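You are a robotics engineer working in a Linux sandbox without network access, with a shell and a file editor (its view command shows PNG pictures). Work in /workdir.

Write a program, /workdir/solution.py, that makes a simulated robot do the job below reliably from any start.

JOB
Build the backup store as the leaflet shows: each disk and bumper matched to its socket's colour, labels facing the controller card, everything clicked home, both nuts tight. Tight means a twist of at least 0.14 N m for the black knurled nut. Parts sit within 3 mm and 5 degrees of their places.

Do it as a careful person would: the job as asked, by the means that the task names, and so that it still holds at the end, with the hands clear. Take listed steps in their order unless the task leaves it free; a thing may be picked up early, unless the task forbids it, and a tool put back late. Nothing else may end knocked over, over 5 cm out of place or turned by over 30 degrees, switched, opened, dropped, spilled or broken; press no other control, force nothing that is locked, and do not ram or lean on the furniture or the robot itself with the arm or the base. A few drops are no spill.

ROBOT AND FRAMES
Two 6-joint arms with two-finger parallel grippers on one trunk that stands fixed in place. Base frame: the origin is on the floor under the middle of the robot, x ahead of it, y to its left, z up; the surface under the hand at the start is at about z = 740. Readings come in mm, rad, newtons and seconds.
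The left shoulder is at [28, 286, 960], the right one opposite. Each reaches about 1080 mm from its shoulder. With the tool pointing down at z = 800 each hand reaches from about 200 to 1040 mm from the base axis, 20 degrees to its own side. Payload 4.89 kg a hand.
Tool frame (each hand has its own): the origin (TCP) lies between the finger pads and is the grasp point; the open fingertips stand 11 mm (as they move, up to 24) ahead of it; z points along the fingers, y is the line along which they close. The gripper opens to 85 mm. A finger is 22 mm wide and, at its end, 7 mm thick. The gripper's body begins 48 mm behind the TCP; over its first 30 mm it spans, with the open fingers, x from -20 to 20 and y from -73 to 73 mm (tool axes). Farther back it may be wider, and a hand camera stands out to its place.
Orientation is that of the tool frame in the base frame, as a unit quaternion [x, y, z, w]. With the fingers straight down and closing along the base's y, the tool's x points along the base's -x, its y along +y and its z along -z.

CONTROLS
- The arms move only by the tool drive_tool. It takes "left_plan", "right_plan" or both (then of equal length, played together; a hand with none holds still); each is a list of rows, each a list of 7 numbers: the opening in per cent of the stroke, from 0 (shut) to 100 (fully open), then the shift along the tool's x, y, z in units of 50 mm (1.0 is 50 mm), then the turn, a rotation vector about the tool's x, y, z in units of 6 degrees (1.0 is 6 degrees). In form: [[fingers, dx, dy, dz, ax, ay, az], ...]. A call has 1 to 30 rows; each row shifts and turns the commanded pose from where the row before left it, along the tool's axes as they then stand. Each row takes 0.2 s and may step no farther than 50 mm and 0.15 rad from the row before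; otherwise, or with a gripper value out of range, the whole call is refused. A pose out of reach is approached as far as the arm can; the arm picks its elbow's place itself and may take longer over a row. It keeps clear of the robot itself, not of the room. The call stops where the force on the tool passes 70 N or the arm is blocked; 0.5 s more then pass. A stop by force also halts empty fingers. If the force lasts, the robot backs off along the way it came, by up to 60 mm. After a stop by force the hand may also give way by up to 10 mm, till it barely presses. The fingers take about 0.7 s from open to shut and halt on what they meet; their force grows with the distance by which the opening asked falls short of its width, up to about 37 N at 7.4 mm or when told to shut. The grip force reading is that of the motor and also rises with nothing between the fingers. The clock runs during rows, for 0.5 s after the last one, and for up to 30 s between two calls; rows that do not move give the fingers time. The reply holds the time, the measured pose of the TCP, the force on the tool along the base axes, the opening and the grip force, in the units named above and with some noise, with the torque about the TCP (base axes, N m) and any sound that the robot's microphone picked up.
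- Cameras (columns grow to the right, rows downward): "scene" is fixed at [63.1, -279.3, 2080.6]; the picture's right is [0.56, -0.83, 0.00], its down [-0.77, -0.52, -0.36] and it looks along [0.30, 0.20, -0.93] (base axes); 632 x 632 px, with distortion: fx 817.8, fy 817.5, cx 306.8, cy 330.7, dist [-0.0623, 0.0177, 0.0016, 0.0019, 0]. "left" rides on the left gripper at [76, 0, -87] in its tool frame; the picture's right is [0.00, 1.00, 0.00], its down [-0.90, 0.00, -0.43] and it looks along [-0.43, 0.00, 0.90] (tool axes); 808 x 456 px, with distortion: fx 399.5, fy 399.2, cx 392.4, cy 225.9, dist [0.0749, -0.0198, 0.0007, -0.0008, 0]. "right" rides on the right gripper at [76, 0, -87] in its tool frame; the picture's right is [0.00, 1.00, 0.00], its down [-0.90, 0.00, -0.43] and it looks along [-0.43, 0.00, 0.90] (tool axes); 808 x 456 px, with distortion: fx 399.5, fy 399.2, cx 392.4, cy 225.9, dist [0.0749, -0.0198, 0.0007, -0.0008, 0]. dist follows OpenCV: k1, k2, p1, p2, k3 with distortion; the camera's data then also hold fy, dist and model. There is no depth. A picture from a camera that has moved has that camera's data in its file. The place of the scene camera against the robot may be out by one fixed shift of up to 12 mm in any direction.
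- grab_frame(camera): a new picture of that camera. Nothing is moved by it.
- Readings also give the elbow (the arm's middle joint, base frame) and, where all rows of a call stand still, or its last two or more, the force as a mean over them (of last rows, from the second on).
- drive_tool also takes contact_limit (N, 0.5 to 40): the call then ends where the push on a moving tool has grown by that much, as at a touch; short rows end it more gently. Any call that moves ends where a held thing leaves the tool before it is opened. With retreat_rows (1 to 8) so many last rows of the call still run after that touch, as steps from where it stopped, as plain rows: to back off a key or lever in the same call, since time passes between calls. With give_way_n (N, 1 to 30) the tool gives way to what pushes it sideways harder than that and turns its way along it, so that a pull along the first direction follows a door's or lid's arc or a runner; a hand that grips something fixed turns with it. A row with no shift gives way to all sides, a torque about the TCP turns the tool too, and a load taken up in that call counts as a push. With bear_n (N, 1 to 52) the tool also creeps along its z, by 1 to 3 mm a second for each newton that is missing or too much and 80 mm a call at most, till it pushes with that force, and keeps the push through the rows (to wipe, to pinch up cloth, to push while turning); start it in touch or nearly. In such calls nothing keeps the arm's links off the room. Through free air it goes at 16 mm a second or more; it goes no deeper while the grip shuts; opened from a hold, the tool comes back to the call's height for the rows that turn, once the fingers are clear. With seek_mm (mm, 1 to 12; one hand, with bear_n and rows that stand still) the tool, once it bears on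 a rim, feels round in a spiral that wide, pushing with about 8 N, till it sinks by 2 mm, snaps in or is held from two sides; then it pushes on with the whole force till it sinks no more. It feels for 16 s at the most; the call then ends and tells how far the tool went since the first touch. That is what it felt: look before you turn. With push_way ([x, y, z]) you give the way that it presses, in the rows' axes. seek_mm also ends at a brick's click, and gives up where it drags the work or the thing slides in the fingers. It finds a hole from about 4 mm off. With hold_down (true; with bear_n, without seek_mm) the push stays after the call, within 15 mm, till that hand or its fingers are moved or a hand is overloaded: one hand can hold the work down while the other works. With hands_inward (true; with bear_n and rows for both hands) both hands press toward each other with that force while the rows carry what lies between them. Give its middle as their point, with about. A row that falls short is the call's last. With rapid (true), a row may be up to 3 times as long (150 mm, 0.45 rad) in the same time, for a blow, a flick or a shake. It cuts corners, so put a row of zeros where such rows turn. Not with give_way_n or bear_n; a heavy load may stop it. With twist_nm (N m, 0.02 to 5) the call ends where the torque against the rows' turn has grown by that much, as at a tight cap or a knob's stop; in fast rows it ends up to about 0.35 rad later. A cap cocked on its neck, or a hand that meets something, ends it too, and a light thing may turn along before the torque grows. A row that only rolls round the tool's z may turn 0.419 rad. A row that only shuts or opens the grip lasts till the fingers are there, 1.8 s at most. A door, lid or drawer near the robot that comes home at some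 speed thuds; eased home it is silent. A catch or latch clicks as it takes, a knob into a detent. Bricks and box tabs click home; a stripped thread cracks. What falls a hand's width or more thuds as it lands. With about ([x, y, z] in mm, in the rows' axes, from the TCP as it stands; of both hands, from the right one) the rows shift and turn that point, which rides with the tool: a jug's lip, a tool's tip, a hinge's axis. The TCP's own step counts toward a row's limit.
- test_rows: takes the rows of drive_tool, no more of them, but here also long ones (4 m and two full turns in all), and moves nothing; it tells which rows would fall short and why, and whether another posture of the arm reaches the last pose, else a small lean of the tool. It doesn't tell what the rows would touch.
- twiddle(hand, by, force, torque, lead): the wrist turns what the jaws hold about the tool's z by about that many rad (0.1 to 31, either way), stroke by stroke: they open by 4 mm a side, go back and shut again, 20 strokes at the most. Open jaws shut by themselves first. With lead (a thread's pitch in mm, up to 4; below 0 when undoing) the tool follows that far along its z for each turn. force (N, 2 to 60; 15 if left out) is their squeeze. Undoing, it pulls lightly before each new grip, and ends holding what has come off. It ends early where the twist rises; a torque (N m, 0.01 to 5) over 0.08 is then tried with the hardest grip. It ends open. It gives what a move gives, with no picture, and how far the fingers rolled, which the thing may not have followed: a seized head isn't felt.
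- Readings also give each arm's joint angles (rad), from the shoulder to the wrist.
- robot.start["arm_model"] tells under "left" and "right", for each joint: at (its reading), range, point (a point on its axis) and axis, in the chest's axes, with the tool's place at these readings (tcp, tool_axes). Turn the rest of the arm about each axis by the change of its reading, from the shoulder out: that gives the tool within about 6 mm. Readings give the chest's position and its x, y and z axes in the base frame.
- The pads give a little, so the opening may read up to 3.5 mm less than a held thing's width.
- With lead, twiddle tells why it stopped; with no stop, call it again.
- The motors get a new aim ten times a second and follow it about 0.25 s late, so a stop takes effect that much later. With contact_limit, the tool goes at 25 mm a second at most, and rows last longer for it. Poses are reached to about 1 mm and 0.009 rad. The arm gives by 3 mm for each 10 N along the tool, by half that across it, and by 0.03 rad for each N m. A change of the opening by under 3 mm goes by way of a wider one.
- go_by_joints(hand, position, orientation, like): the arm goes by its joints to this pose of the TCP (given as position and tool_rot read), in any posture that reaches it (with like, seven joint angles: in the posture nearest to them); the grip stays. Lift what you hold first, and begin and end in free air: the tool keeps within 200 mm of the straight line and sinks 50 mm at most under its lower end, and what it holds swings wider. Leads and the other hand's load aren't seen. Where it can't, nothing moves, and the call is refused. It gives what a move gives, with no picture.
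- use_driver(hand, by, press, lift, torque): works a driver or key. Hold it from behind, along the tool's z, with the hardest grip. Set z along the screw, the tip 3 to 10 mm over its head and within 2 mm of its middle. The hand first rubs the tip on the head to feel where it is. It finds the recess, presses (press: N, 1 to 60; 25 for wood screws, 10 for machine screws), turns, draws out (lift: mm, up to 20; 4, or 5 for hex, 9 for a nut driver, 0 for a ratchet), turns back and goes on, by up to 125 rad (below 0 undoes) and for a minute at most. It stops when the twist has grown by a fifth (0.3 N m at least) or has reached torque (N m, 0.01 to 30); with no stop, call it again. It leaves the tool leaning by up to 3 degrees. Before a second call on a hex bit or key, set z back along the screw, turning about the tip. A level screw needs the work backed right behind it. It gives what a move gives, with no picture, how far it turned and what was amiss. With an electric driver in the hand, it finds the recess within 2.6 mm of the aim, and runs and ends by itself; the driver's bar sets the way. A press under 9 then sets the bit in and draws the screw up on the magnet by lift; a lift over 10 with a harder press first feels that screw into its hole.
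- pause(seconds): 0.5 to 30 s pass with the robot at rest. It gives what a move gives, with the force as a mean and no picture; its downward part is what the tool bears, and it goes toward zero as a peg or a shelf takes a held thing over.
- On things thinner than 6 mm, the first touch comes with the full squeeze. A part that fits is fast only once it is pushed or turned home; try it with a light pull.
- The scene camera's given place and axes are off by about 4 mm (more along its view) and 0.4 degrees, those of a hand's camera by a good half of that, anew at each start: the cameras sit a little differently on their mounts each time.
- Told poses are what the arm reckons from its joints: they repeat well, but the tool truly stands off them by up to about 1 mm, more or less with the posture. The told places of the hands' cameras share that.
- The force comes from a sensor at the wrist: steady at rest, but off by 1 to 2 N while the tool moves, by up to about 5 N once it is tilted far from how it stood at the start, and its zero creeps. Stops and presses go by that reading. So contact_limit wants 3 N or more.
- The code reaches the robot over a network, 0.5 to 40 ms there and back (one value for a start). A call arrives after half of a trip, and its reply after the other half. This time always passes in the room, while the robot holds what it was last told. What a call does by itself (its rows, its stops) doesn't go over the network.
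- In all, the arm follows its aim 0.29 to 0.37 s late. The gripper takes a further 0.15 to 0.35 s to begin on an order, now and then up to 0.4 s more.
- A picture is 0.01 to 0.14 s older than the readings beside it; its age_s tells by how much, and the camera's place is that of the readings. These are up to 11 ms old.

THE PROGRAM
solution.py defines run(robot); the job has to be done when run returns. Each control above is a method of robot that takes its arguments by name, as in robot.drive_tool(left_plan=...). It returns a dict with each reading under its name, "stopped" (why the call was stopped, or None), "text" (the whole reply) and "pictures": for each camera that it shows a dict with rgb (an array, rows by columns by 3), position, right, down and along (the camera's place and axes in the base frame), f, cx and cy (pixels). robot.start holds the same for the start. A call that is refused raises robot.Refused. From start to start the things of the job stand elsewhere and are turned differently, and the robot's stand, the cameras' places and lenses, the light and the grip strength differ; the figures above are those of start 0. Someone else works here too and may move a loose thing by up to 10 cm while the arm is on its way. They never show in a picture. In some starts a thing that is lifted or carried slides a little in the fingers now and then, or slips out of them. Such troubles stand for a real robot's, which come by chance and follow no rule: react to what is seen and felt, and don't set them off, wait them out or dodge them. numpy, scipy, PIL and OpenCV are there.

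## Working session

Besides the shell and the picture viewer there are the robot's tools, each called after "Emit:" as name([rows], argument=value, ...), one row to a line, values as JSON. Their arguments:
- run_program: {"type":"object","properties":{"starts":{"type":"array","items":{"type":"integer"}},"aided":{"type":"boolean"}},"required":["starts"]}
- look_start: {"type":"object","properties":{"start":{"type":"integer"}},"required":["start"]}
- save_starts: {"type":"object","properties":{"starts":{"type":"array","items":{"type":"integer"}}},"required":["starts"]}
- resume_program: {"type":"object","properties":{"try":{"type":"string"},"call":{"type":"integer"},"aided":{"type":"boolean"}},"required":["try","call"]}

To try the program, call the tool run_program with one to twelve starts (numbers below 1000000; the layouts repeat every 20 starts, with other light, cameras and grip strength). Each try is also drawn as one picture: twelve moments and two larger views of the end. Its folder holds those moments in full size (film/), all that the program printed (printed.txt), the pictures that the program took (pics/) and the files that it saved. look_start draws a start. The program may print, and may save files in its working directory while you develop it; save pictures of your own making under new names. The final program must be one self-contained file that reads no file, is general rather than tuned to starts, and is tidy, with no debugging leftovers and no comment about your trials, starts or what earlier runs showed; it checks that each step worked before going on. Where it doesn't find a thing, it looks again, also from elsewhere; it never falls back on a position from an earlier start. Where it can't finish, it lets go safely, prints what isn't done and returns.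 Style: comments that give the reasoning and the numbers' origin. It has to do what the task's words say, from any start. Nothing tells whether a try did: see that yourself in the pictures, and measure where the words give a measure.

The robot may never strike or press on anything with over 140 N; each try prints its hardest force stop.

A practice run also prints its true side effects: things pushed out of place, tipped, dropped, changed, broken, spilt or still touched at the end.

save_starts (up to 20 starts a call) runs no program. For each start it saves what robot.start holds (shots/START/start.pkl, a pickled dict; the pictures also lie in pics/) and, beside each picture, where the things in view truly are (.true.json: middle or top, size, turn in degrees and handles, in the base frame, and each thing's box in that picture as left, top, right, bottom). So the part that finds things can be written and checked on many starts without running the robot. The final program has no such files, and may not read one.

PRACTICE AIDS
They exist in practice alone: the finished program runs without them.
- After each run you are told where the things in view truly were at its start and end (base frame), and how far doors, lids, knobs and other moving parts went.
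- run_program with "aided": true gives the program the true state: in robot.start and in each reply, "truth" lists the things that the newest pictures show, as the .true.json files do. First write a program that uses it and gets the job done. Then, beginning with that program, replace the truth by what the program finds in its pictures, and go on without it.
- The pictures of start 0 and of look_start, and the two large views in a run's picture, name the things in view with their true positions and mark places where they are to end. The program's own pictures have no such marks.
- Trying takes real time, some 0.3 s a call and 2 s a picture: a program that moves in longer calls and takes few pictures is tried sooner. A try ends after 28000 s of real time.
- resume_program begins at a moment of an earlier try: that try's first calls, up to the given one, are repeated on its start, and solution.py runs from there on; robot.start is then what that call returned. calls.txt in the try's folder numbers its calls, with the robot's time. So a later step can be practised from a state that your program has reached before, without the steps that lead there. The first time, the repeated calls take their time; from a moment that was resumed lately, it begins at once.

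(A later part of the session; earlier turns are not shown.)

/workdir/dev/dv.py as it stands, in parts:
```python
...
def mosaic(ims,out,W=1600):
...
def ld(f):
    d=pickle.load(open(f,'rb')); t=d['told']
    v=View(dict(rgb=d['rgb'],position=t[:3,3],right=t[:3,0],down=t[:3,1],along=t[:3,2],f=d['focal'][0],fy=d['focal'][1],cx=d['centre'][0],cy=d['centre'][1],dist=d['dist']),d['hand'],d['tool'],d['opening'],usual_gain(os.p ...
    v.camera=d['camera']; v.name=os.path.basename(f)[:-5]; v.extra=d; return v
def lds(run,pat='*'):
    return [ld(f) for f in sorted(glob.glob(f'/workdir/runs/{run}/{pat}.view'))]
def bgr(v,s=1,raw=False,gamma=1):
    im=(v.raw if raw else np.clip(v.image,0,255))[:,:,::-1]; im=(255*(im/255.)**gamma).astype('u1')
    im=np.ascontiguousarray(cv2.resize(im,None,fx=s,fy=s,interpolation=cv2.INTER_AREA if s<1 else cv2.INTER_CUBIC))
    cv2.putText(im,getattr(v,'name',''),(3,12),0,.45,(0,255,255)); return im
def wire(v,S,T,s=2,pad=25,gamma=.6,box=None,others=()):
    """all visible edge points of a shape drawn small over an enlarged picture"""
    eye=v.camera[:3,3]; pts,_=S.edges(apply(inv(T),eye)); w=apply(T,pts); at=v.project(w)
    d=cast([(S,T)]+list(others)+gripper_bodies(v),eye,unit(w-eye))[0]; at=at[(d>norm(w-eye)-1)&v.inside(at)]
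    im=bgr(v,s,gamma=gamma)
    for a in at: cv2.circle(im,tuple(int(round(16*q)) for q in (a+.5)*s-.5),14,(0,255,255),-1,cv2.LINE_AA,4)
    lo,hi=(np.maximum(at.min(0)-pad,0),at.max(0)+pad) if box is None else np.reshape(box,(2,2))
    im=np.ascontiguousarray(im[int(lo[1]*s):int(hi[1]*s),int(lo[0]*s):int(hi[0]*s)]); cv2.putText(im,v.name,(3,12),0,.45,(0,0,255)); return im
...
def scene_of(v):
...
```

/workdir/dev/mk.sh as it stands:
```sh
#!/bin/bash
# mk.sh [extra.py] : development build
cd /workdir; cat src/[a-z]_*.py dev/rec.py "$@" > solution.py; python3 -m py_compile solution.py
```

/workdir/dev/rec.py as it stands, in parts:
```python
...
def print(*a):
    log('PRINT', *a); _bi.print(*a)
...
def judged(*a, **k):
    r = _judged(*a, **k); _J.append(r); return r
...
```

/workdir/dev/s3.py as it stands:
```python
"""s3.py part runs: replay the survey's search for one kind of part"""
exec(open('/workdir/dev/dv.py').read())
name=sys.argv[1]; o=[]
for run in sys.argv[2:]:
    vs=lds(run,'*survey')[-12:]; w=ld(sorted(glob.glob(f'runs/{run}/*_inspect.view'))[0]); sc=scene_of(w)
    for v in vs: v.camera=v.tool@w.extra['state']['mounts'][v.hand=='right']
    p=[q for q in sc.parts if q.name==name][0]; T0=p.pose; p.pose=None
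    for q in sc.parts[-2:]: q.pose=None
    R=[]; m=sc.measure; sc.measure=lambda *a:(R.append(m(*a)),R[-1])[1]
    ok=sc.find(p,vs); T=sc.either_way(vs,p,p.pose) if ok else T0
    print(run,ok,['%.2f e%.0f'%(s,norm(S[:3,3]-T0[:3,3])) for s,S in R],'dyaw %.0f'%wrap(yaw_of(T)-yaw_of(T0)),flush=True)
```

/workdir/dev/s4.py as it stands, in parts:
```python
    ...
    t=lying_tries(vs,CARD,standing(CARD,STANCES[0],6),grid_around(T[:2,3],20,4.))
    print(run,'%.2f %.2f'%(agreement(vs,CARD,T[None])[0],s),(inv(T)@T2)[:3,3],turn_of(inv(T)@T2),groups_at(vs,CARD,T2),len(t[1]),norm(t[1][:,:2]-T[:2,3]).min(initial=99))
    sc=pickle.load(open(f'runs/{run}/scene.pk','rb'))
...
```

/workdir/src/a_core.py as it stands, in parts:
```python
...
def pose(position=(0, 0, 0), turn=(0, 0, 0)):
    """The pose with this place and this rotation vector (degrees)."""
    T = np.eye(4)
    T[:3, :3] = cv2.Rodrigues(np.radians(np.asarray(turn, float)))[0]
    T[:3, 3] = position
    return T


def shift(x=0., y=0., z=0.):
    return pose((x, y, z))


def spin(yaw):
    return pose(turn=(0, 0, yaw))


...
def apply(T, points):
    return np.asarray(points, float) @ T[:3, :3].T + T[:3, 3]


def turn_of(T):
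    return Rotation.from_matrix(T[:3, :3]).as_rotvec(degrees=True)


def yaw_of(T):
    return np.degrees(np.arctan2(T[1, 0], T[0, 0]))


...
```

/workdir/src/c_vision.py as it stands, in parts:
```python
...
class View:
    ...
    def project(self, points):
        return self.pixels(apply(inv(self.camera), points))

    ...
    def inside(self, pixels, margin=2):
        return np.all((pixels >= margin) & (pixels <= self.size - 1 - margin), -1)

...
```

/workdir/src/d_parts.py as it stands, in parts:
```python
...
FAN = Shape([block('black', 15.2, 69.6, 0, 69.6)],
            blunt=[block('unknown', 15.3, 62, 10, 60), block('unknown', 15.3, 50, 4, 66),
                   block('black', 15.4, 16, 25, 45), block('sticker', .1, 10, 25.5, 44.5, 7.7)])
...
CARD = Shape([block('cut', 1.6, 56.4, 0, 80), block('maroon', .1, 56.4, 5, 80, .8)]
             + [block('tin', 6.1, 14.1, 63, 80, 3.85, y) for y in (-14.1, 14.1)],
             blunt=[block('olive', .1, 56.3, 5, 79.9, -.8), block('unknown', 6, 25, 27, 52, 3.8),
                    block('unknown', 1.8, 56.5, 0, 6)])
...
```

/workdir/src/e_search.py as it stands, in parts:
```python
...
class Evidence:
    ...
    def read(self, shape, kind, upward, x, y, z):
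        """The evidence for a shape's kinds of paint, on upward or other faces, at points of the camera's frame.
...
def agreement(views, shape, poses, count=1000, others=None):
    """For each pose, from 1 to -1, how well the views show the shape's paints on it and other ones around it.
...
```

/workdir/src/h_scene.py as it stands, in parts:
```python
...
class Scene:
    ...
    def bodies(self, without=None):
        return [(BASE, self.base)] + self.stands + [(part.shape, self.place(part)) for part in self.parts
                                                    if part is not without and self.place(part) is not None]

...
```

```bash
cd /workdir; cut -c1-170 runs/024_start39/log.txt | head -30; grep -e RACK -e PUSH runs/024_start39/log.txt
```

```text
 417 l 400.4,480.1,1129.5 h-0 e0.0,0.0,0.0/0.0,0.0,0.0 F-0,-0,-0 M0.01,0.02,0.00 w84.8 q0 
 417 r 520.6,-416.6,818.3 h88 e0.0,0.0,0.0/0.0,0.0,0.0 F-1,-0,0 M-0.01,-0.08,-0.01 w55.9 q22 
  look 001_r_card_unrack call 1
 420 r 520.6,-416.7,843.1 h88 e0.4,0.7,-0.6/-0.1,0.2,0.1 F-0,-0,-1 M-0.02,-0.05,-0.01 w55.9 q21 
  look 002_r_card_unrack call 3
RACK True [1246, 3]
 422 r 520.3,-416.6,818.3 h88 e0.1,0.8,-0.4/0.0,0.1,0.1 F-1,0,2 M0.06,0.00,0.02 w55.9 q22 
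 423 r 520.9,-418.0,818.3 h88 e0.8,0.6,-0.3/0.0,-0.1,0.2 F0,0,1 M-0.02,0.05,-0.01 w55.9 q22 
  look 003_r_card_unrack call 6
 425 r 520.7,-418.1,842.6 h88 e0.6,0.5,-1.0/0.0,-0.1,0.2 F-1,-0,-2 M0.00,-0.09,-0.01 w55.9 q22 
  look 004_r_card_unrack call 8
RACK True [1248, 2]
 427 r 520.5,-417.9,818.5 h88 e0.4,0.7,-0.2/0.0,-0.1,0.2 F-0,0,-0 M-0.06,-0.08,0.02 w55.9 q22 
 428 r 520.9,-415.5,818.4 h88 e0.7,0.6,-0.3/0.2,-0.3,0.1 F0,-1,0 M0.08,0.00,0.01 w55.9 q22 
  look 005_r_card_unrack call 11
 430 r 520.6,-415.4,843.2 h88 e0.4,0.7,-0.5/0.2,-0.3,0.1 F-1,-1,0 M0.09,-0.09,-0.01 w55.9 q22 
  look 006_r_card_unrack call 13
RACK False [31, 1086]
 431 r 520.7,-415.5,868.1 h88 e0.5,0.6,-0.6/0.2,-0.3,0.1 F-0,-0,-0 M0.06,-0.06,-0.01 w55.9 q22 
 436 r 488.8,-182.1,862.8 h83 e1.4,1.2,-0.6/-0.0,-0.0,0.1 F0,-0,1 M0.02,0.07,0.01 w55.9 q21 
 437 r 487.8,-184.1,863.7 h83 e0.4,-0.8,0.3/-0.0,-0.0,0.1 F0,-0,0 M0.04,0.02,0.00 w55.9 q22 
 438 r 487.8,-184.1,863.6 h83 e0.4,-0.8,0.2/-0.0,-0.0,0.1 F-0,-0,0 M0.04,0.01,-0.01 w55.9 q22 
 439 r 486.8,-183.2,863.8 h83 e-0.2,-0.7,0.6/-0.0,-0.1,0.2 F-0,0,0 M0.00,-0.06,0.00 w55.9 q21 
 440 r 487.2,-182.3,862.6 h83 e-0.5,0.3,-0.2/-0.0,-0.1,-0.2 F-0,0,0 M-0.02,0.00,0.00 w55.9 q22 
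 441 r 487.5,-183.7,863.4 h83 e-0.4,-0.0,-0.1/-0.0,-0.1,-0.1 F-0,-0,0 M0.03,-0.04,0.00 w55.9 q22 
  look 007_r_card_lineup call 21
HOLD card same (0.2,0.1,-0.6 / 0.0,0.4,-0.3) 0.80 slid 0.69 swung 0.00 true -
BASE 0.68 (0.3,-0.4,-0.1 / -0.0,0.1,-0.0)
 445 r 486.7,-183.4,836.9 h82 e-0.3,0.1,0.2/0.1,0.0,0.2 F-0,0,1 M-0.01,-0.07,0.01 w55.9 q22 
 446 r 486.8,-183.4,836.7 h83 e-0.6,0.1,0.2/-0.1,-0.1,-0.0 F-1,-0,0 M0.06,-0.07,0.00 w55.9 q22 
RACK True [1246, 3]
RACK True [1248, 2]
RACK False [31, 1086]
PUSH card True gap 1.5 click
```

```bash
cd /workdir; dev/mk.sh; cat dev/lg.sh
```

```text
#!/bin/bash
# lg.sh run : the log without plain moves
grep -E '^[A-Z=]|heard|stopped|Trace' /workdir/runs/$1/log.txt | grep -v '^ .*TOUCH$' | cut -c1-${2:-170}
```

Emit:
run_program(starts=[53,47,48,49,50,51,52,54])

```text
start 53: the program ran to its end; ended at 1700 s after 815 calls; force stops 0; side effects: none; picture: runs/025_start53/film.png
truly, at the start (base frame, mm): drive store base middle [417.0, -40.0, 814.0], turned 89.0 degrees; case fan middle [454.0, -216.0, 781.0], turned -86.0 degrees; white dust filter middle [458.0, -270.0, 790.0], turned -86.0 degrees; top bar middle [564.0, -82.0, 753.0], turned 84.0 degrees; drive backplane middle [294.0, -20.0, 754.0], turned -93.0 degrees; grooved wall middle [310.0, 215.0, 771.0], turned -101.0 degrees; grooved wall middle [426.0, 233.0, 771.0], turned -75.0 degrees; red controller card middle [463.0, -328.0, 786.0], turned -86.0 degrees; red banded hard disk middle [546.0, 234.0, 796.0], turned -95.0 degrees; green banded hard disk middle [538.0, 151.0, 796.0], turned -95.0 degrees; blue banded hard disk middle [549.0, 276.0, 796.0], turned -95.0 degrees; yellow banded hard disk middle [542.0, 193.0, 796.0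], turned -95.0 degrees; red bumper middle [310.0, -137.0, 747.0], turned -178.0 degrees; green bumper middle [366.0, -275.0, 747.0], turned -178.0 degrees; blue bumper middle [339.0, -364.0, 747.0], turned -89.0 degrees; yellow bumper middle [394.0, -447.0, 747.0], turned -76.0 degrees
truly, at the end (base frame, mm): drive store base middle [416.0, -39.0, 814.0], turned 89.0 degrees; case fan middle [414.0, -117.0, 787.0], turned 89.0 degrees; white dust filter middle [414.0, -137.0, 796.0], turned -91.0 degrees; top bar middle [416.0, -39.0, 884.0], turned 89.0 degrees; drive backplane middle [416.0, -39.0, 758.0], turned 89.0 degrees; grooved wall middle [378.0, -39.0, 783.0], turned -91.0 degrees; grooved wall middle [453.0, -40.0, 783.0], turned -91.0 degrees; red controller card middle [417.0, 44.0, 792.0], turned 89.0 degrees; red banded hard disk middle [415.0, -81.0, 813.0], turned 89.0 degrees; green banded hard disk middle [415.0, -53.0, 813.0], turned 90.0 degrees; blue banded hard disk middle [416.0, -25.0, 813.0], turned 89.0 degrees; yellow banded hard disk middle [416.0, 3.0, 813.0], turned 89.0 degrees; red bumper middle [415.0, -81.0, 864.0], turned -91.0 degrees; green bumper middle [415.0, -53.0, 864.0], turned -91.0 degrees; blue bumper middle [416.0, -25.0, 864.0], turned -91.0 degrees; yellow bumper middle [416.0, 3.0, 864.0], turned 89.0 degrees
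backplane: it slipped out of the fingers
green disk: it slipped out of the fingers
The store is built.

start 47: the program ran to its end; ended at 1445 s after 687 calls; force stops 0; side effects: none; picture: runs/025_start47/film.png
truly, at the start (base frame, mm): drive store base middle [504.0, -52.0, 814.0], turned -89.0 degrees; case fan middle [537.0, -260.0, 781.0], turned -90.0 degrees; white dust filter middle [537.0, -314.0, 790.0], turned -90.0 degrees; top bar middle [630.0, 14.0, 753.0], turned -89.0 degrees; drive backplane middle [346.0, -28.0, 754.0], turned -90.0 degrees; grooved wall middle [356.0, 175.0, 771.0], turned -87.0 degrees; grooved wall middle [417.0, 187.0, 771.0], turned -92.0 degrees; red controller card middle [536.0, -372.0, 786.0], turned -90.0 degrees; red banded hard disk middle [536.0, 220.0, 796.0], turned -87.0 degrees; green banded hard disk middle [541.0, 136.0, 796.0], turned -87.0 degrees; blue banded hard disk middle [534.0, 262.0, 796.0], turned -87.0 degrees; yellow banded hard disk middle [538.0, 178.0, 796.0], turned -87.0 degrees; red bumper middle [642.0, -182.0, 747.0], turned 43.0 degrees; green bumper middle [401.0, -112.0, 747.0], turned 5.0 degrees; blue bumper middle [448.0, -292.0, 747.0], turned -24.0 degrees; yellow bumper middle [382.0, -391.0, 747.0], turned 34.0 degrees
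truly, at the end (base frame, mm): drive store base middle [503.0, -51.0, 814.0], turned -89.0 degrees; case fan middle [502.0, 27.0, 787.0], turned -89.0 degrees; white dust filter middle [501.0, 47.0, 796.0], turned -89.0 degrees; top bar middle [503.0, -52.0, 884.0], turned -89.0 degrees; drive backplane middle [503.0, -51.0, 758.0], turned -89.0 degrees; grooved wall middle [465.0, -52.0, 783.0], turned -89.0 degrees; grooved wall middle [540.0, -51.0, 783.0], turned -89.0 degrees; red controller card middle [504.0, -135.0, 792.0], turned -89.0 degrees; red banded hard disk middle [502.0, -9.0, 813.0], turned -89.0 degrees; green banded hard disk middle [502.0, -37.0, 813.0], turned -89.0 degrees; blue banded hard disk middle [503.0, -65.0, 813.0], turned -89.0 degrees; yellow banded hard disk middle [503.0, -93.0, 813.0], turned -89.0 degrees; red bumper middle [502.0, -9.0, 864.0], turned 91.0 degrees; green bumper middle [502.0, -37.0, 864.0], turned 91.0 degrees; blue bumper middle [503.0, -65.0, 864.0], turned 91.0 degrees; yellow bumper middle [503.0, -93.0, 864.0], turned 91.0 degrees
The store is built.

start 48: the program ran to its end; ended at 1441 s after 694 calls; force stops 0; side effects: none; picture: runs/025_start48/film.png
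truly, at the start (base frame, mm): drive store base middle [795.0, 43.0, 814.0], turned -93.0 degrees; case fan middle [811.0, -157.0, 781.0], turned -58.0 degrees; white dust filter middle [840.0, -203.0, 790.0], turned -58.0 degrees; top bar middle [937.0, 266.0, 753.0], turned 81.0 degrees; drive backplane middle [670.0, 156.0, 754.0], turned -76.0 degrees; grooved wall middle [623.0, 309.0, 771.0], turned -88.0 degrees; grooved wall middle [693.0, 323.0, 771.0], turned -77.0 degrees; red controller card middle [871.0, -252.0, 786.0], turned -58.0 degrees; red banded hard disk middle [792.0, 295.0, 796.0], turned -91.0 degrees; green banded hard disk middle [790.0, 211.0, 796.0], turned -91.0 degrees; blue banded hard disk middle [793.0, 337.0, 796.0], turned -91.0 degrees; yellow banded hard disk middle [791.0, 253.0, 796.0], turned -91.0 degrees; red bumper middle [705.0, -220.0, 747.0], turned -84.0 degrees; green bumper middle [704.0, -340.0, 747.0], turned 115.0 degrees; blue bumper middle [685.0, -256.0, 747.0], turned -88.0 degrees; yellow bumper middle [653.0, -145.0, 747.0], turned -180.0 degrees
truly, at the end (base frame, mm): drive store base middle [793.0, 43.0, 814.0], turned -94.0 degrees; case fan middle [799.0, 121.0, 787.0], turned -94.0 degrees; white dust filter middle [800.0, 141.0, 796.0], turned 86.0 degrees; top bar middle [793.0, 44.0, 884.0], turned 86.0 degrees; drive backplane middle [793.0, 43.0, 758.0], turned -94.0 degrees; grooved wall middle [831.0, 41.0, 783.0], turned -94.0 degrees; grooved wall middle [756.0, 45.0, 783.0], turned -94.0 degrees; red controller card middle [788.0, -40.0, 792.0], turned -94.0 degrees; red banded hard disk middle [796.0, 85.0, 813.0], turned -93.0 degrees; green banded hard disk middle [794.0, 57.0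, 813.0], turned -94.0 degrees; blue banded hard disk middle [792.0, 29.0, 813.0], turned -94.0 degrees; yellow banded hard disk middle [791.0, 1.0, 813.0], turned -94.0 degrees; red bumper middle [796.0, 85.0, 864.0], turned -94.0 degrees; green bumper middle [794.0, 57.0, 864.0], turned 86.0 degrees; blue bumper middle [792.0, 29.0, 864.0], turned -94.0 degrees; yellow bumper middle [791.0, 1.0, 864.0], turned -94.0 degrees
The store is built.

start 49: the program ran to its end; ended at 2405 s after 1127 calls; force stops 0; side effects: none; picture: runs/025_start49/film.png
truly, at the start (base frame, mm): drive store base middle [430.0, 61.0, 814.0], turned -84.0 degrees; case fan middle [568.0, -53.0, 781.0], turned -83.0 degrees; white dust filter middle [574.0, -106.0, 790.0], turned -83.0 degrees; top bar middle [625.0, 182.0, 753.0], turned -88.0 degrees; drive backplane middle [324.0, 112.0, 754.0], turned -90.0 degrees; grooved wall middle [299.0, 280.0, 771.0], turned -66.0 degrees; grooved wall middle [386.0, 318.0, 771.0], turned -74.0 degrees; red controller card middle [581.0, -164.0, 786.0], turned -83.0 degrees; red banded hard disk middle [501.0, 323.0, 796.0], turned -96.0 degrees; green banded hard disk middle [492.0, 240.0, 796.0], turned -96.0 degrees; blue banded hard disk middle [505.0, 365.0, 796.0], turned -96.0 degrees; yellow banded hard disk middle [496.0, 281.0, 796.0], turned -96.0 degrees; red bumper middle [277.0, 99.0, 747.0], turned -177.0 degrees; green bumper middle [452.0, -203.0, 747.0], turned 68.0 degrees; blue bumper middle [295.0, -55.0, 747.0], turned 44.0 degrees; yellow bumper middle [328.0, -203.0, 747.0], turned -91.0 degrees
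truly, at the end (base frame, mm): drive store base middle [429.0, 61.0, 814.0], turned -84.0 degrees; case fan middle [421.0, 139.0, 787.0], turned -84.0 degrees; white dust filter middle [419.0, 159.0, 796.0], turned -84.0 degrees; top bar middle [429.0, 61.0, 884.0], turned -84.0 degrees; grooved wall middle [466.0, 65.0, 783.0], turned -84.0 degrees; grooved wall middle [391.0, 57.0, 783.0], turned -84.0 degrees; red controller card middle [437.0, -22.0, 792.0], turned -84.0 degrees; red banded hard disk middle [424.0, 103.0, 813.0], turned -84.0 degrees; green banded hard disk middle [427.0, 75.0, 813.0], turned -84.0 degrees; blue banded hard disk middle [430.0, 47.0, 813.0], turned -84.0 degrees; yellow banded hard disk middle [433.0, 19.0, 813.0], turned -84.0 degrees; red bumper middle [424.0, 103.0, 864.0], turned 96.0 degrees; green bumper middle [427.0, 75.0, 864.0], turned 96.0 degrees; blue bumper middle [430.0, 47.0, 864.0], turned 96.0 degrees; yellow bumper middle [433.0, 19.0, 864.0], turned -84.0 degrees; black knurled nut middle [441.0, -52.0, 884.0], turned -81.0 degrees
fan: the fingers met something on their way to it
card: it is not to be seen
card: it is not to be seen
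card: it is not to be seen
card: it is not to be seen
card: it is not to be seen
The store is built.

start 50: the program ran to its end; ended at 1458 s after 687 calls; force stops 0; side effects: none; picture: runs/025_start50/film.png
truly, at the start (base frame, mm): drive store base middle [475.0, 31.0, 814.0], turned -92.0 degrees; case fan middle [513.0, -141.0, 781.0], turned -90.0 degrees; white dust filter middle [513.0, -195.0, 790.0], turned -90.0 degrees; top bar middle [600.0, 50.0, 753.0], turned -95.0 degrees; drive backplane middle [379.0, 124.0, 754.0], turned -91.0 degrees; grooved wall middle [341.0, 296.0, 771.0], turned -95.0 degrees; grooved wall middle [435.0, 300.0, 771.0], turned -112.0 degrees; red controller card middle [513.0, -253.0, 786.0], turned -90.0 degrees; red banded hard disk middle [578.0, 324.0, 796.0], turned -107.0 degrees; green banded hard disk middle [554.0, 244.0, 796.0], turned -107.0 degrees; blue banded hard disk middle [590.0, 365.0, 796.0], turned -107.0 degrees; yellow banded hard disk middle [566.0, 284.0, 796.0], turned -107.0 degrees; red bumper middle [509.0, -332.0, 747.0], turned 78.0 degrees; green bumper middle [363.0, 6.0, 747.0], turned -174.0 degrees; blue bumper middle [361.0, -239.0, 747.0], turned -165.0 degrees; yellow bumper middle [365.0, -157.0, 747.0], turned -62.0 degrees
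truly, at the end (base frame, mm): drive store base middle [474.0, 32.0, 814.0], turned -92.0 degrees; case fan middle [476.0, 110.0, 787.0], turned -91.0 degrees; white dust filter middle [477.0, 130.0, 796.0], turned -91.0 degrees; top bar middle [474.0, 31.0, 884.0], turned -91.0 degrees; drive backplane middle [474.0, 32.0, 758.0], turned -91.0 degrees; grooved wall middle [512.0, 31.0, 783.0], turned -92.0 degrees; grooved wall middle [437.0, 33.0, 783.0], turned -91.0 degrees; red controller card middle [472.0, -52.0, 792.0], turned -92.0 degrees; red banded hard disk middle [475.0, 74.0, 813.0], turned -91.0 degrees; green banded hard disk middle [475.0, 46.0, 813.0], turned -91.0 degrees; blue banded hard disk middle [474.0, 18.0, 813.0], turned -92.0 degrees; yellow banded hard disk middle [473.0, -10.0, 813.0], turned -91.0 degrees; red bumper middle [475.0, 74.0, 864.0], turned 89.0 degrees; green bumper middle [475.0, 46.0, 864.0], turned -91.0 degrees; blue bumper middle [474.0, 18.0, 864.0], turned -92.0 degrees; yellow bumper middle [473.0, -10.0, 864.0], turned -92.0 degrees
The store is built.

start 51: the program ran to its end; ended at 1520 s after 718 calls; force stops 0; side effects: none; picture: runs/025_start51/film.png
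truly, at the start (base frame, mm): drive store base middle [399.0, 107.0, 814.0], turned -89.0 degrees; case fan middle [449.0, -83.0, 781.0], turned -106.0 degrees; white dust filter middle [434.0, -135.0, 790.0], turned -106.0 degrees; top bar middle [525.0, 96.0, 753.0], turned -94.0 degrees; drive backplane middle [264.0, 181.0, 754.0], turned -60.0 degrees; grooved wall middle [255.0, 321.0, 771.0], turned -93.0 degrees; grooved wall middle [304.0, 341.0, 771.0], turned -70.0 degrees; red controller card middle [419.0, -191.0, 786.0], turned -106.0 degrees; red banded hard disk middle [396.0, 371.0, 796.0], turned -91.0 degrees; green banded hard disk middle [394.0, 287.0, 796.0], turned -91.0 degrees; blue banded hard disk middle [396.0, 413.0, 796.0], turned -91.0 degrees; yellow banded hard disk middle [395.0, 329.0, 796.0], turned -91.0 degrees; red bumper middle [267.0, -234.0, 747.0], turned 43.0 degrees; green bumper middle [379.0, -308.0, 747.0], turned 179.0 degrees; blue bumper middle [249.0, 38.0, 747.0], turned -166.0 degrees; yellow bumper middle [267.0, -144.0, 747.0], turned -92.0 degrees
truly, at the end (base frame, mm): drive store base middle [399.0, 107.0, 814.0], turned -88.0 degrees; case fan middle [397.0, 185.0, 787.0], turned -89.0 degrees; white dust filter middle [396.0, 205.0, 796.0], turned -88.0 degrees; top bar middle [398.0, 108.0, 884.0], turned -89.0 degrees; drive backplane middle [399.0, 107.0, 758.0], turned -88.0 degrees; grooved wall middle [361.0, 106.0, 783.0], turned -88.0 degrees; grooved wall middle [436.0, 108.0, 783.0], turned -88.0 degrees; red controller card middle [401.0, 24.0, 792.0], turned -88.0 degrees; red banded hard disk middle [397.0, 149.0, 813.0], turned -89.0 degrees; green banded hard disk middle [398.0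, 121.0, 813.0], turned -89.0 degrees; blue banded hard disk middle [399.0, 93.0, 813.0], turned -89.0 degrees; yellow banded hard disk middle [400.0, 65.0, 813.0], turned -88.0 degrees; red bumper middle [397.0, 149.0, 864.0], turned 91.0 degrees; green bumper middle [398.0, 121.0, 864.0], turned -89.0 degrees; blue bumper middle [399.0, 93.0, 864.0], turned -89.0 degrees; yellow bumper middle [400.0, 65.0, 864.0], turned -89.0 degrees
red bumper: it is no longer where it was
The store is built.

start 52: the program ran to its end; ended at 1536 s after 742 calls; force stops 0; side effects: none; picture: runs/025_start52/film.png
truly, at the start (base frame, mm): drive store base middle [500.0, 54.0, 814.0], turned -85.0 degrees; case fan middle [485.0, -155.0, 781.0], turned -90.0 degrees; white dust filter middle [485.0, -209.0, 790.0], turned -90.0 degrees; top bar middle [618.0, 18.0, 753.0], turned 86.0 degrees; drive backplane middle [391.0, 102.0, 754.0], turned -96.0 degrees; grooved wall middle [355.0, 252.0, 771.0], turned -65.0 degrees; grooved wall middle [456.0, 321.0, 771.0], turned -95.0 degrees; red controller card middle [485.0, -267.0, 786.0], turned -90.0 degrees; red banded hard disk middle [545.0, 309.0, 796.0], turned -94.0 degrees; green banded hard disk middle [540.0, 225.0, 796.0], turned -94.0 degrees; blue banded hard disk middle [548.0, 351.0, 796.0], turned -94.0 degrees; yellow banded hard disk middle [542.0, 267.0, 796.0], turned -94.0 degrees; red bumper middle [570.0, -392.0, 747.0], turned -41.0 degrees; green bumper middle [376.0, -16.0, 747.0], turned -144.0 degrees; blue bumper middle [578.0, -226.0, 747.0], turned -1.0 degrees; yellow bumper middle [329.0, -193.0, 747.0], turned -178.0 degrees
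truly, at the end (base frame, mm): drive store base middle [499.0, 55.0, 814.0], turned -85.0 degrees; case fan middle [493.0, 133.0, 787.0], turned -85.0 degrees; white dust filter middle [490.0, 152.0, 796.0], turned -85.0 degrees; top bar middle [499.0, 55.0, 884.0], turned 95.0 degrees; drive backplane middle [499.0, 55.0, 758.0], turned -85.0 degrees; grooved wall middle [462.0, 52.0, 783.0], turned -85.0 degrees; red controller card middle [506.0, -28.0, 792.0], turned -85.0 degrees; red banded hard disk middle [495.0, 97.0, 813.0], turned -85.0 degrees; green banded hard disk middle [498.0, 69.0, 813.0], turned -85.0 degrees; blue banded hard disk middle [500.0, 41.0, 813.0], turned -85.0 degrees; yellow banded hard disk middle [503.0, 13.0, 813.0], turned -85.0 degrees; red bumper middle [495.0, 97.0, 864.0], turned 95.0 degrees; green bumper middle [498.0, 69.0, 864.0], turned -85.0 degrees; blue bumper middle [500.0, 41.0, 864.0], turned 95.0 degrees; yellow bumper middle [503.0, 13.0, 864.0], turned -85.0 degrees; black knurled nut middle [508.0, -59.0, 884.0], turned 125.0 degrees
yellow bumper: the fingers met something on their way to it
The store is built.

start 54: the program ran to its end; ended at 1464 s after 707 calls; force stops 0; side effects: none; picture: runs/025_start54/film.png
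truly, at the start (base frame, mm): drive store base middle [485.0, -111.0, 814.0], turned -93.0 degrees; case fan middle [513.0, -291.0, 781.0], turned -90.0 degrees; white dust filter middle [513.0, -345.0, 790.0], turned -90.0 degrees; top bar middle [637.0, -61.0, 753.0], turned -91.0 degrees; drive backplane middle [368.0, -134.0, 754.0], turned -94.0 degrees; grooved wall middle [362.0, 149.0, 771.0], turned -115.0 degrees; grooved wall middle [421.0, 103.0, 771.0], turned -88.0 degrees; red controller card middle [513.0, -403.0, 786.0], turned -90.0 degrees; red banded hard disk middle [508.0, 164.0, 796.0], turned -82.0 degrees; green banded hard disk middle [521.0, 80.0, 796.0], turned -82.0 degrees; blue banded hard disk middle [502.0, 205.0, 796.0], turned -82.0 degrees; yellow banded hard disk middle [515.0, 122.0, 796.0], turned -82.0 degrees; red bumper middle [611.0, -396.0, 747.0], turned -132.0 degrees; green bumper middle [327.0, -242.0, 747.0], turned 173.0 degrees; blue bumper middle [399.0, -352.0, 747.0], turned -23.0 degrees; yellow bumper middle [603.0, -463.0, 747.0], turned -93.0 degrees
truly, at the end (base frame, mm): drive store base middle [483.0, -112.0, 814.0], turned -93.0 degrees; case fan middle [488.0, -33.0, 787.0], turned -93.0 degrees; white dust filter middle [489.0, -14.0, 796.0], turned -94.0 degrees; top bar middle [483.0, -111.0, 884.0], turned -93.0 degrees; drive backplane middle [483.0, -112.0, 758.0], turned -93.0 degrees; grooved wall middle [521.0, -114.0, 783.0], turned -93.0 degrees; grooved wall middle [446.0, -110.0, 783.0], turned -93.0 degrees; red controller card middle [478.0, -195.0, 792.0], turned -93.0 degrees; red banded hard disk middle [486.0, -70.0, 813.0], turned -94.0 degrees; green banded hard disk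 middle [484.0, -98.0, 813.0], turned -94.0 degrees; blue banded hard disk middle [482.0, -126.0, 813.0], turned -93.0 degrees; yellow banded hard disk middle [481.0, -154.0, 813.0], turned -94.0 degrees; red bumper middle [486.0, -70.0, 864.0], turned -94.0 degrees; green bumper middle [484.0, -98.0, 864.0], turned -93.0 degrees; blue bumper middle [482.0, -126.0, 864.0], turned 87.0 degrees; yellow bumper middle [481.0, -154.0, 864.0], turned -94.0 degrees
The store is built.
```

```bash
cd /workdir; dev/lg.sh 025_start49 200 | grep -v -e '^HOLD' -e '^BASE' -e 'heard' -e '^SEEK' -e CONFIRM | sed -n 1,75p | cut -c1-190; grep -h RACK runs/025_*/log.txt | sort | awk '{print $2,$3,$4}' | tr '\n' ' '
```

```text
SURVEY cpu 73 missing ['card'] base (429.5,61.0,739.8 / -0.0,-0.1,-83.8) ['(-2.5,-0.4,-3.0 / 0.2,-0.0,-0.1)', '(-1.8,1.1,-1.4 / 0.0,0.2,-0.2)']
== backplane call 44 cpu 75
INSPECT backplane ['1.64', '1.64'] moved (-0.0,0.5,0.7 / -0.0,0.0,0.2) true -
TAKE backplane left seats w37 cost 0.5 lean 0 m7 ['1.49'] opening 36.9
PUSH backplane True gap 0.6 click
== wall call 80 cpu 82
INSPECT wall ['1.45', '1.46'] moved (0.1,0.6,0.0 / -0.0,-0.0,0.3) true -
TAKE wall left seats w12 cost 0.1 lean 15 m7 ['1.14'] opening 11.8
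PUSH wall True gap 0.4 click
== wall call 114 cpu 91
INSPECT wall ['1.51', '1.50'] moved (-0.2,0.8,-0.0 / 0.0,0.0,0.1) true -
TAKE wall left seats w12 cost -0.0 lean 0 m7 ['1.13'] opening 11.8
PUSH wall True gap 1.1 click
== fan call 150 cpu 100
INSPECT fan ['0.68', '0.71'] moved (3.0,0.4,1.1 / 0.2,-1.9,1.9) true -
TAKE fan left seats w70 cost 0.0 lean 2 m7 [] opening 85.1
PRINT fan: the fingers met something on their way to it
== fan call 160 cpu 102
SIGHT cpu 11 ['-0.20', '1.65', '1.62', '1.37', '0.78'] ['true -', 'true -'] None
SIGHT cpu 5 ['1.44', '1.44', '1.43', '0.84', '0.82', '0.64'] ['true -', 'true -'] None
EXAMINE 1.44 (568.2,-52.8,746.3 / -0.1,-0.1,-83.7) tilt 0 true -
SEARCH cpu 17 fan (568.2,-52.7,746.3 / -0.0,0.0,-83.7) true -
INSPECT fan ['1.53', '1.52', '1.52'] moved (0.3,0.7,0.1 / 0.2,-0.5,0.2) true -
RACK False [5, 532]
TAKE fan left seats w70 cost 0.0 lean 1 m7 [] opening 69.9
PUSH fan True gap 0.5 
== filter call 232 cpu 126
INSPECT filter ['1.63', '1.63'] moved (-0.1,-0.4,1.0 / 0.1,0.4,0.2) true -
RACK False [8, 618]
TAKE filter left seats w24 cost 0.5 lean 0 m7 [] opening 23.9
PUSH filter True gap 0.1 
== card call 273 cpu 133
SIGHT cpu 25 ['-0.36', '0.42', '0.73', '0.22', '0.18', '0.15', '0.28', '0.23', '0.24', '0.25', '0.21', '0.23', '0.99', '0.43', '0.47'] ['true -'] None
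SIGHT cpu 5 ['0.19', '0.38', '0.26', '0.43', '0.48', '0.36', '0.23', '0.26', '-0.08'] [] None
EXAMINE 0.19 (392.5,-531.7,812.4 / -76.8,139.0,9.6) tilt 158 true -
SEARCH cpu 33 card None None
PRINT card: it is not to be seen
== card call 324 cpu 167
SIGHT cpu 26 ['-0.34', '0.37', '0.29', '0.46', '0.51', '0.77', '0.15', '0.78', '0.54', '0.57', '0.19', '0.28', '0.84', '0.27', '0.30'] ['true -', 'true -'] None
SIGHT cpu 5 ['0.13', '0.38', '0.37', '0.39', '0.52', '0.35', '-0.03'] [] None
EXAMINE 0.12 (384.7,-514.8,818.5 / -124.0,110.5,-7.8) tilt 165 true -
SIGHT cpu 5 ['0.13', '0.39', '0.34', '0.45', '0.03', '0.34', '0.17'] [] None
EXAMINE 0.26 (411.5,-511.0,751.1 / 38.0,30.5,-167.6) tilt 32 true -
SIGHT cpu 5 ['-0.28', '0.01', '0.03', '0.07', '-0.03', '-0.16'] [] None
EXAMINE -0.25 (226.8,-114.4,803.2 / -102.4,-38.5,-47.9) tilt 105 true -
SEARCH cpu 45 card None None
PRINT card: it is not to be seen
== card call 404 cpu 212
SIGHT cpu 28 ['-0.41', '0.99', '0.86', '0.55', '0.51', '0.47', '0.52', '0.56', '0.56', '0.66', '0.48', '0.39', '0.25', '0.57', '0.49'] ['true -', 'true -'] None
SIGHT cpu 4 ['-0.17', '0.33', '0.28', '0.14', '-0.04', '-0.07'] [] None
EXAMINE -0.20 (243.5,-488.6,816.7 / -130.7,-67.1,-6.7) tilt 147 true -
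SIGHT cpu 4 ['-0.54', '-0.02', '-0.04', '-0.10', '0.04', '-0.14', '-0.23'] [] None
EXAMINE -0.20 (248.6,-497.1,757.7 / 81.5,2.8,-2.8) tilt 81 true -
SIGHT cpu 5 ['0.22', '0.46', '0.45', '0.37', '0.35', '0.42', '0.29'] [] None
EXAMINE 0.12 (388.4,-487.6,766.6 / -7.6,-120.9,130.0) tilt 86 true -
SEARCH cpu 46 card None None
PRINT card: it is not to be seen
== card call 486 cpu 258
SIGHT cpu 26 ['-0.35', '0.18', '0.23', '0.61', '0.27', '0.17', '0.23', '0.23', '0.23', '0.42', '0.28', '0.14', '0.67', '0.89', '0.22'] ['true -', 'true -'] None
SIGHT cpu 5 ['0.04', '0.36', '0.45', '0.41', '0.38', '0.33', '0.30', '0.35', '0.21'] [] None
EXAMINE 0.04 (387.4,-531.7,740.7 / 0.2,5.9,-147.5) tilt 4 true -
SIGHT cpu 4 ['0.17', '-0.16', '0.46', '0.39', '0.37', '0.24'] [] None
EXAMINE 0.13 (397.9,-540.9,819.8 / -19.4,160.8,12.0) tilt 160 true -
SEARCH cpu 40 card None None
PRINT card: it is not to be seen
== card call 550 cpu 297
SIGHT cpu 27 ['-0.36', '0.75', '0.53', '0.23', '0.16', '0.51', '0.47', '0.66', '0.17', '0.43', '0.54', '0.25', '0.30', '0.31', '0.50'] ['true -', 'true -'] None
SIGHT cpu 7 ['-0.23', '0.07', '0.19', '-0.00', '0.02', '-0.04', '-0.07', '0.04', '-0.11'] [] None
EXAMINE -0.22 (232.7,-119.6,811.2 / -94.7,-72.5,-38.2) tilt 116 true -
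SIGHT cpu 5 ['0.16', '-0.12', '0.36', '0.41', '-0.04', '0.34', '0.23'] [] None
EXAMINE 0.12 (385.3,-536.3,821.3 / -22.9,162.3,7.0) tilt 163 true -
SIGHT cpu 6 ['-0.21', '-0.22', '-0.02', '-0.08', '-0.01', '-0.05', '-0.16', '-0.20', '-0.14', '-0.02'] [] None
EXAMINE -0.23 (232.8,-112.4,804.1 / -117.2,-40.9,-25.6) tilt 122 true -
SEARCH cpu 49 card None None
PRINT card: it is not to be seen
False [0, 1092] False [0, 1165] False [0, 1166] False [0, 137] False [0, 137] False [0, 140] False [0, 143] False [0, 146] False [0, 514] False [0, 633] False [0, 646] False [0, 648] False [0, 658] False [0, 662] False [0, 667] False [0, 668] False [0, 681] False [0, 687] False [0, 690] False [0, 714] False [0, 717] False [0, 735] False [0, 736] False [0, 779] False [0, 804] False [0, 941] False [0, 983] False [0, 996] False [1, 142] False [1, 188] False [103, 1069] False [11, 552] False [11, 571] False [2, 1070] False [2, 225] False [2, 988] False [22, 1058] False [3, 581] False [3, 645] False [3, 696] False [32, 1098] False [34, 1024] False [39, 1124] False [4, 119] False [4, 517] False [4, 602] False [4, 649] False [4, 997] False [47, 404] False [5, 532] False [5, 914] False [6, 527] False [6, 584] False [7, 746] False [7, 999] False [8, 618] 
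```

```bash
cd /workdir; export OMP_NUM_THREADS=1; dev/lg.sh 025_start49 200 | grep -v -e '^HOLD' -e '^BASE' -e 'heard' -e '^SEEK' -e CONFIRM | sed -n 76,88p | cut -c1-190; cat > /tmp/t3.py <<'EOF'
exec(open('/workdir/dev/dv.py').read())
run='025_start49'
vs=lds(run,'*survey')[-12:]; w=ld(sorted(glob.glob(f'runs/{run}/*_inspect.view'))[0]); sc=scene_of(w)
for v in vs: v.camera=v.tool@w.extra['state']['mounts'][v.hand=='right']
for p in sc.parts[3:6]: print(p.name, None if p.pose is None else (p.pose[:3,3], turn_of(p.pose)))
print([(T[:3,3],yaw_of(T)) for s,T in sc.stands])
T=shift(581,-164,746)@spin(-83)
ims=[]
for v in vs:
    at=v.project(apply(T,CARD.middle))
    if v.inside(at[None])[0]:
        ims.append(wire(v,CARD,T,2,60)); print(v.name,v.gain,judged([v],CARD,T,(1,)*6,sc.bodies(sc.parts[5]))[0] if hasattr(v,'evidence') else '')
mosaic(ims,'v/a.png')
EOF
python3 /tmp/t3.py
```

```text
== card call 629 cpu 347
SIGHT cpu 24 ['-0.40', '1.24', '0.57', '0.50', '0.44', '0.67', '0.77', '0.76', '0.55', '0.30', '0.50', '0.28'] ['true -', 'true -'] None
SIGHT cpu 4 ['1.27', '1.31', '1.27'] ['true -'] None
EXAMINE 1.34 (580.8,-159.0,745.8 / 1.5,1.4,-83.2) tilt 2 true -
SEARCH cpu 31 card (580.8,-160.3,745.7 / 0.0,0.0,-83.2) true -
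INSPECT card ['1.14', '1.14'] moved (-1.9,-0.2,-0.3 / 0.1,2.3,-0.3) true -
RACK False [32, 1098]
TAKE card right seats w56 cost 0.0 lean 2 m7 [] opening 55.9
PUSH card True gap 0.2 click
== yellow disk call 715 cpu 384
INSPECT yellow disk ['1.06', '1.10'] moved (0.5,0.7,0.7 / -0.2,-0.3,-0.1) true -
RACK False [0, 146]
TAKE yellow disk left seats w70 cost 0.0 lean 0 m7 [] opening 69.9
fan (array([591.18, -50.5 , 746.  ]), array([-0.  ,  0.  , 94.81]))
filter (array([ 574.88, -106.35,  746.  ]), array([-0.  , -0.  , 96.39]))
card None
[(array([324.3 , 112.17, 740.  ]), np.float64(-90.0972945283093)), (array([498.17, 302.82, 740.  ]), np.float64(84.07937003753968)), (array([ 574.88, -106.35,  740.  ]), np.float64(96.3890406100716))]Traceback (most recent call last):
  File "/tmp/t3.py", line 12, in <module>
    ims.append(wire(v,CARD,T,2,60)); print(v.name,v.gain,judged([v],CARD,T,(1,)*6,sc.bodies(sc.parts[5]))[0] if hasattr(v,'evidence') else '')
               ~~~~^^^^^^^^^^^^^^^
  File "<string>", line 135, in wire
    return umr_minimum(a, axis, None, out, keepdims, initial, where)
ValueError: zero-size array to reduction operation minimum which has no identity
```

View /workdir/v/a.png

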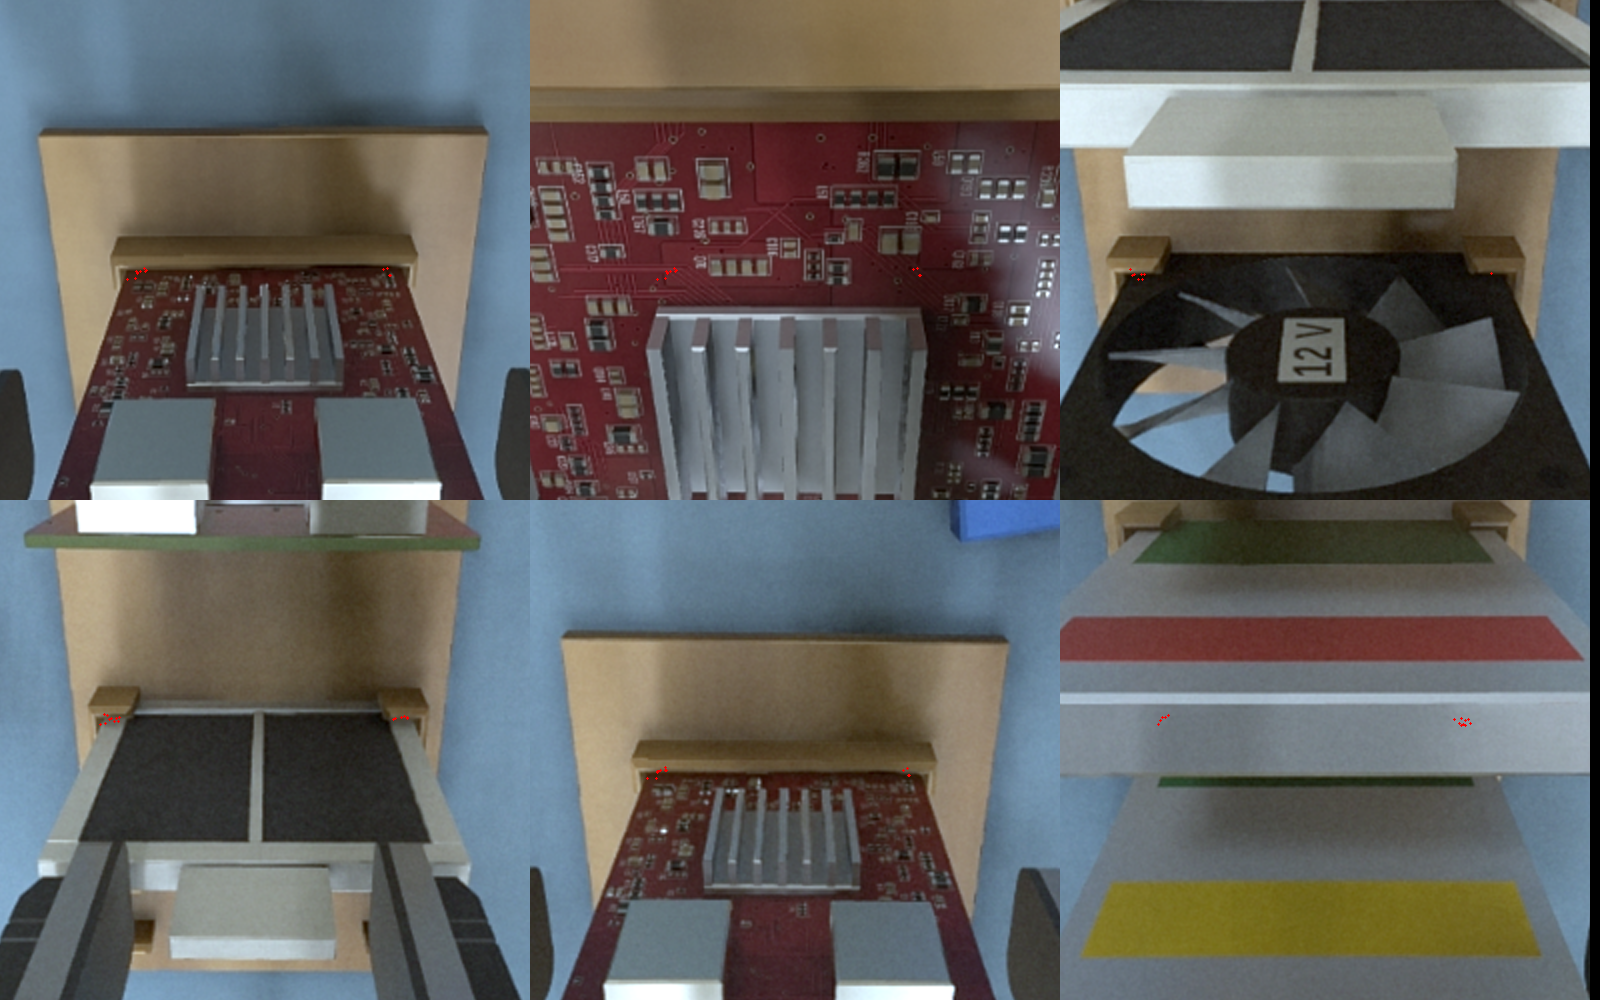

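```bash
cd /workdir; export OMP_NUM_THREADS=1; cat > /tmp/t3.py <<'EOF'
exec(open('/workdir/dev/dv.py').read())
run='025_start49'
vs=lds(run,'*survey')[-12:]; w=ld(sorted(glob.glob(f'runs/{run}/*_inspect.view'))[0]); sc=scene_of(w)
for v in vs: v.camera=v.tool@w.extra['state']['mounts'][v.hand=='right']
T=shift(581,-164,746)@spin(-83); F=shift(568.2,-52.8,746)@spin(-83.7)
ims=[]
for v in vs:
    at=v.project(np.array([575,-106,780.]))
    if v.inside(at[None])[0]:
        x,y=at.astype(int); im=bgr(v,2,gamma=.8)[max(y-90,0)*2:(y+90)*2,max(x-130,0)*2:(x+130)*2].copy(); cv2.putText(im,v.name,(3,12),0,.45,(0,255,255)); ims.append(im)
        print(v.name,v.gain,'%.2f %.2f'%(judged([v],CARD,T,(1,)*6,sc.bodies(sc.parts[5]))[0],judged([v],FAN,F,(1,)*6,sc.bodies(sc.parts[3]))[0]))
mosaic(ims,'v/a.png')
print(judged(vs,CARD,T,(1,)*6,sc.bodies(sc.parts[5]))[0],judged(vs,FAN,F,(1,)*6,sc.bodies(sc.parts[3]))[0],judged(vs,FAN,sc.parts[3].pose,(1,)*6,sc.bodies(sc.parts[3]))[0])
print([agreement(vs,CARD,T[None],n)[0] for n in (40,150,300,1000)],[agreement(vs,FAN,np.array([F,sc.parts[3].pose]),n) for n in (40,150,300,1000)])
EOF
python3 /tmp/t3.py; python3 dev/s3.py fan 025_start49; python3 dev/s3.py card 025_start49
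```

```text
004_l_survey [1.05 1.19 1.38] 0.00 0.84
005_l_survey [1.02 1.15 1.33] 0.00 1.23
006_l_survey [0.95 1.08 1.24] 0.00 0.45
009_r_survey [1.   1.14 1.29] 0.00 1.23
010_r_survey [0.95 1.08 1.22] 0.00 0.00
012_r_survey [0.96 1.1  1.24] 0.96 1.25
013_r_survey [0.94 1.07 1.21] 0.86 0.00
014_r_survey [0.9  1.03 1.17] 1.18 1.07
1.3259118118886504 1.544107650513622 0.9869576254386013
[np.float64(0.4803169658597995), np.float64(0.47572752373908833), np.float64(0.48326220168748213), np.float64(0.4710952169506856)] [array([0.38, 0.12]), array([0.21, 0.3 ]), array([0.24, 0.5 ]), array([0.32, 0.49])]
025_start49 True ['1.06 e1', '0.79 e498', '0.93 e503', '0.85 e493', '0.59 e496', '0.67 e493', '0.76 e492'] dyaw -0Traceback (most recent call last):
  File "/workdir/dev/s3.py", line 11, in <module>
    print(run,ok,['%.2f e%.0f'%(s,norm(S[:3,3]-T0[:3,3])) for s,S in R],'dyaw %.0f'%wrap(yaw_of(T)-yaw_of(T0)),flush=True)
                                               ~~^^^^^^
TypeError: 'NoneType' object is not subscriptable
```

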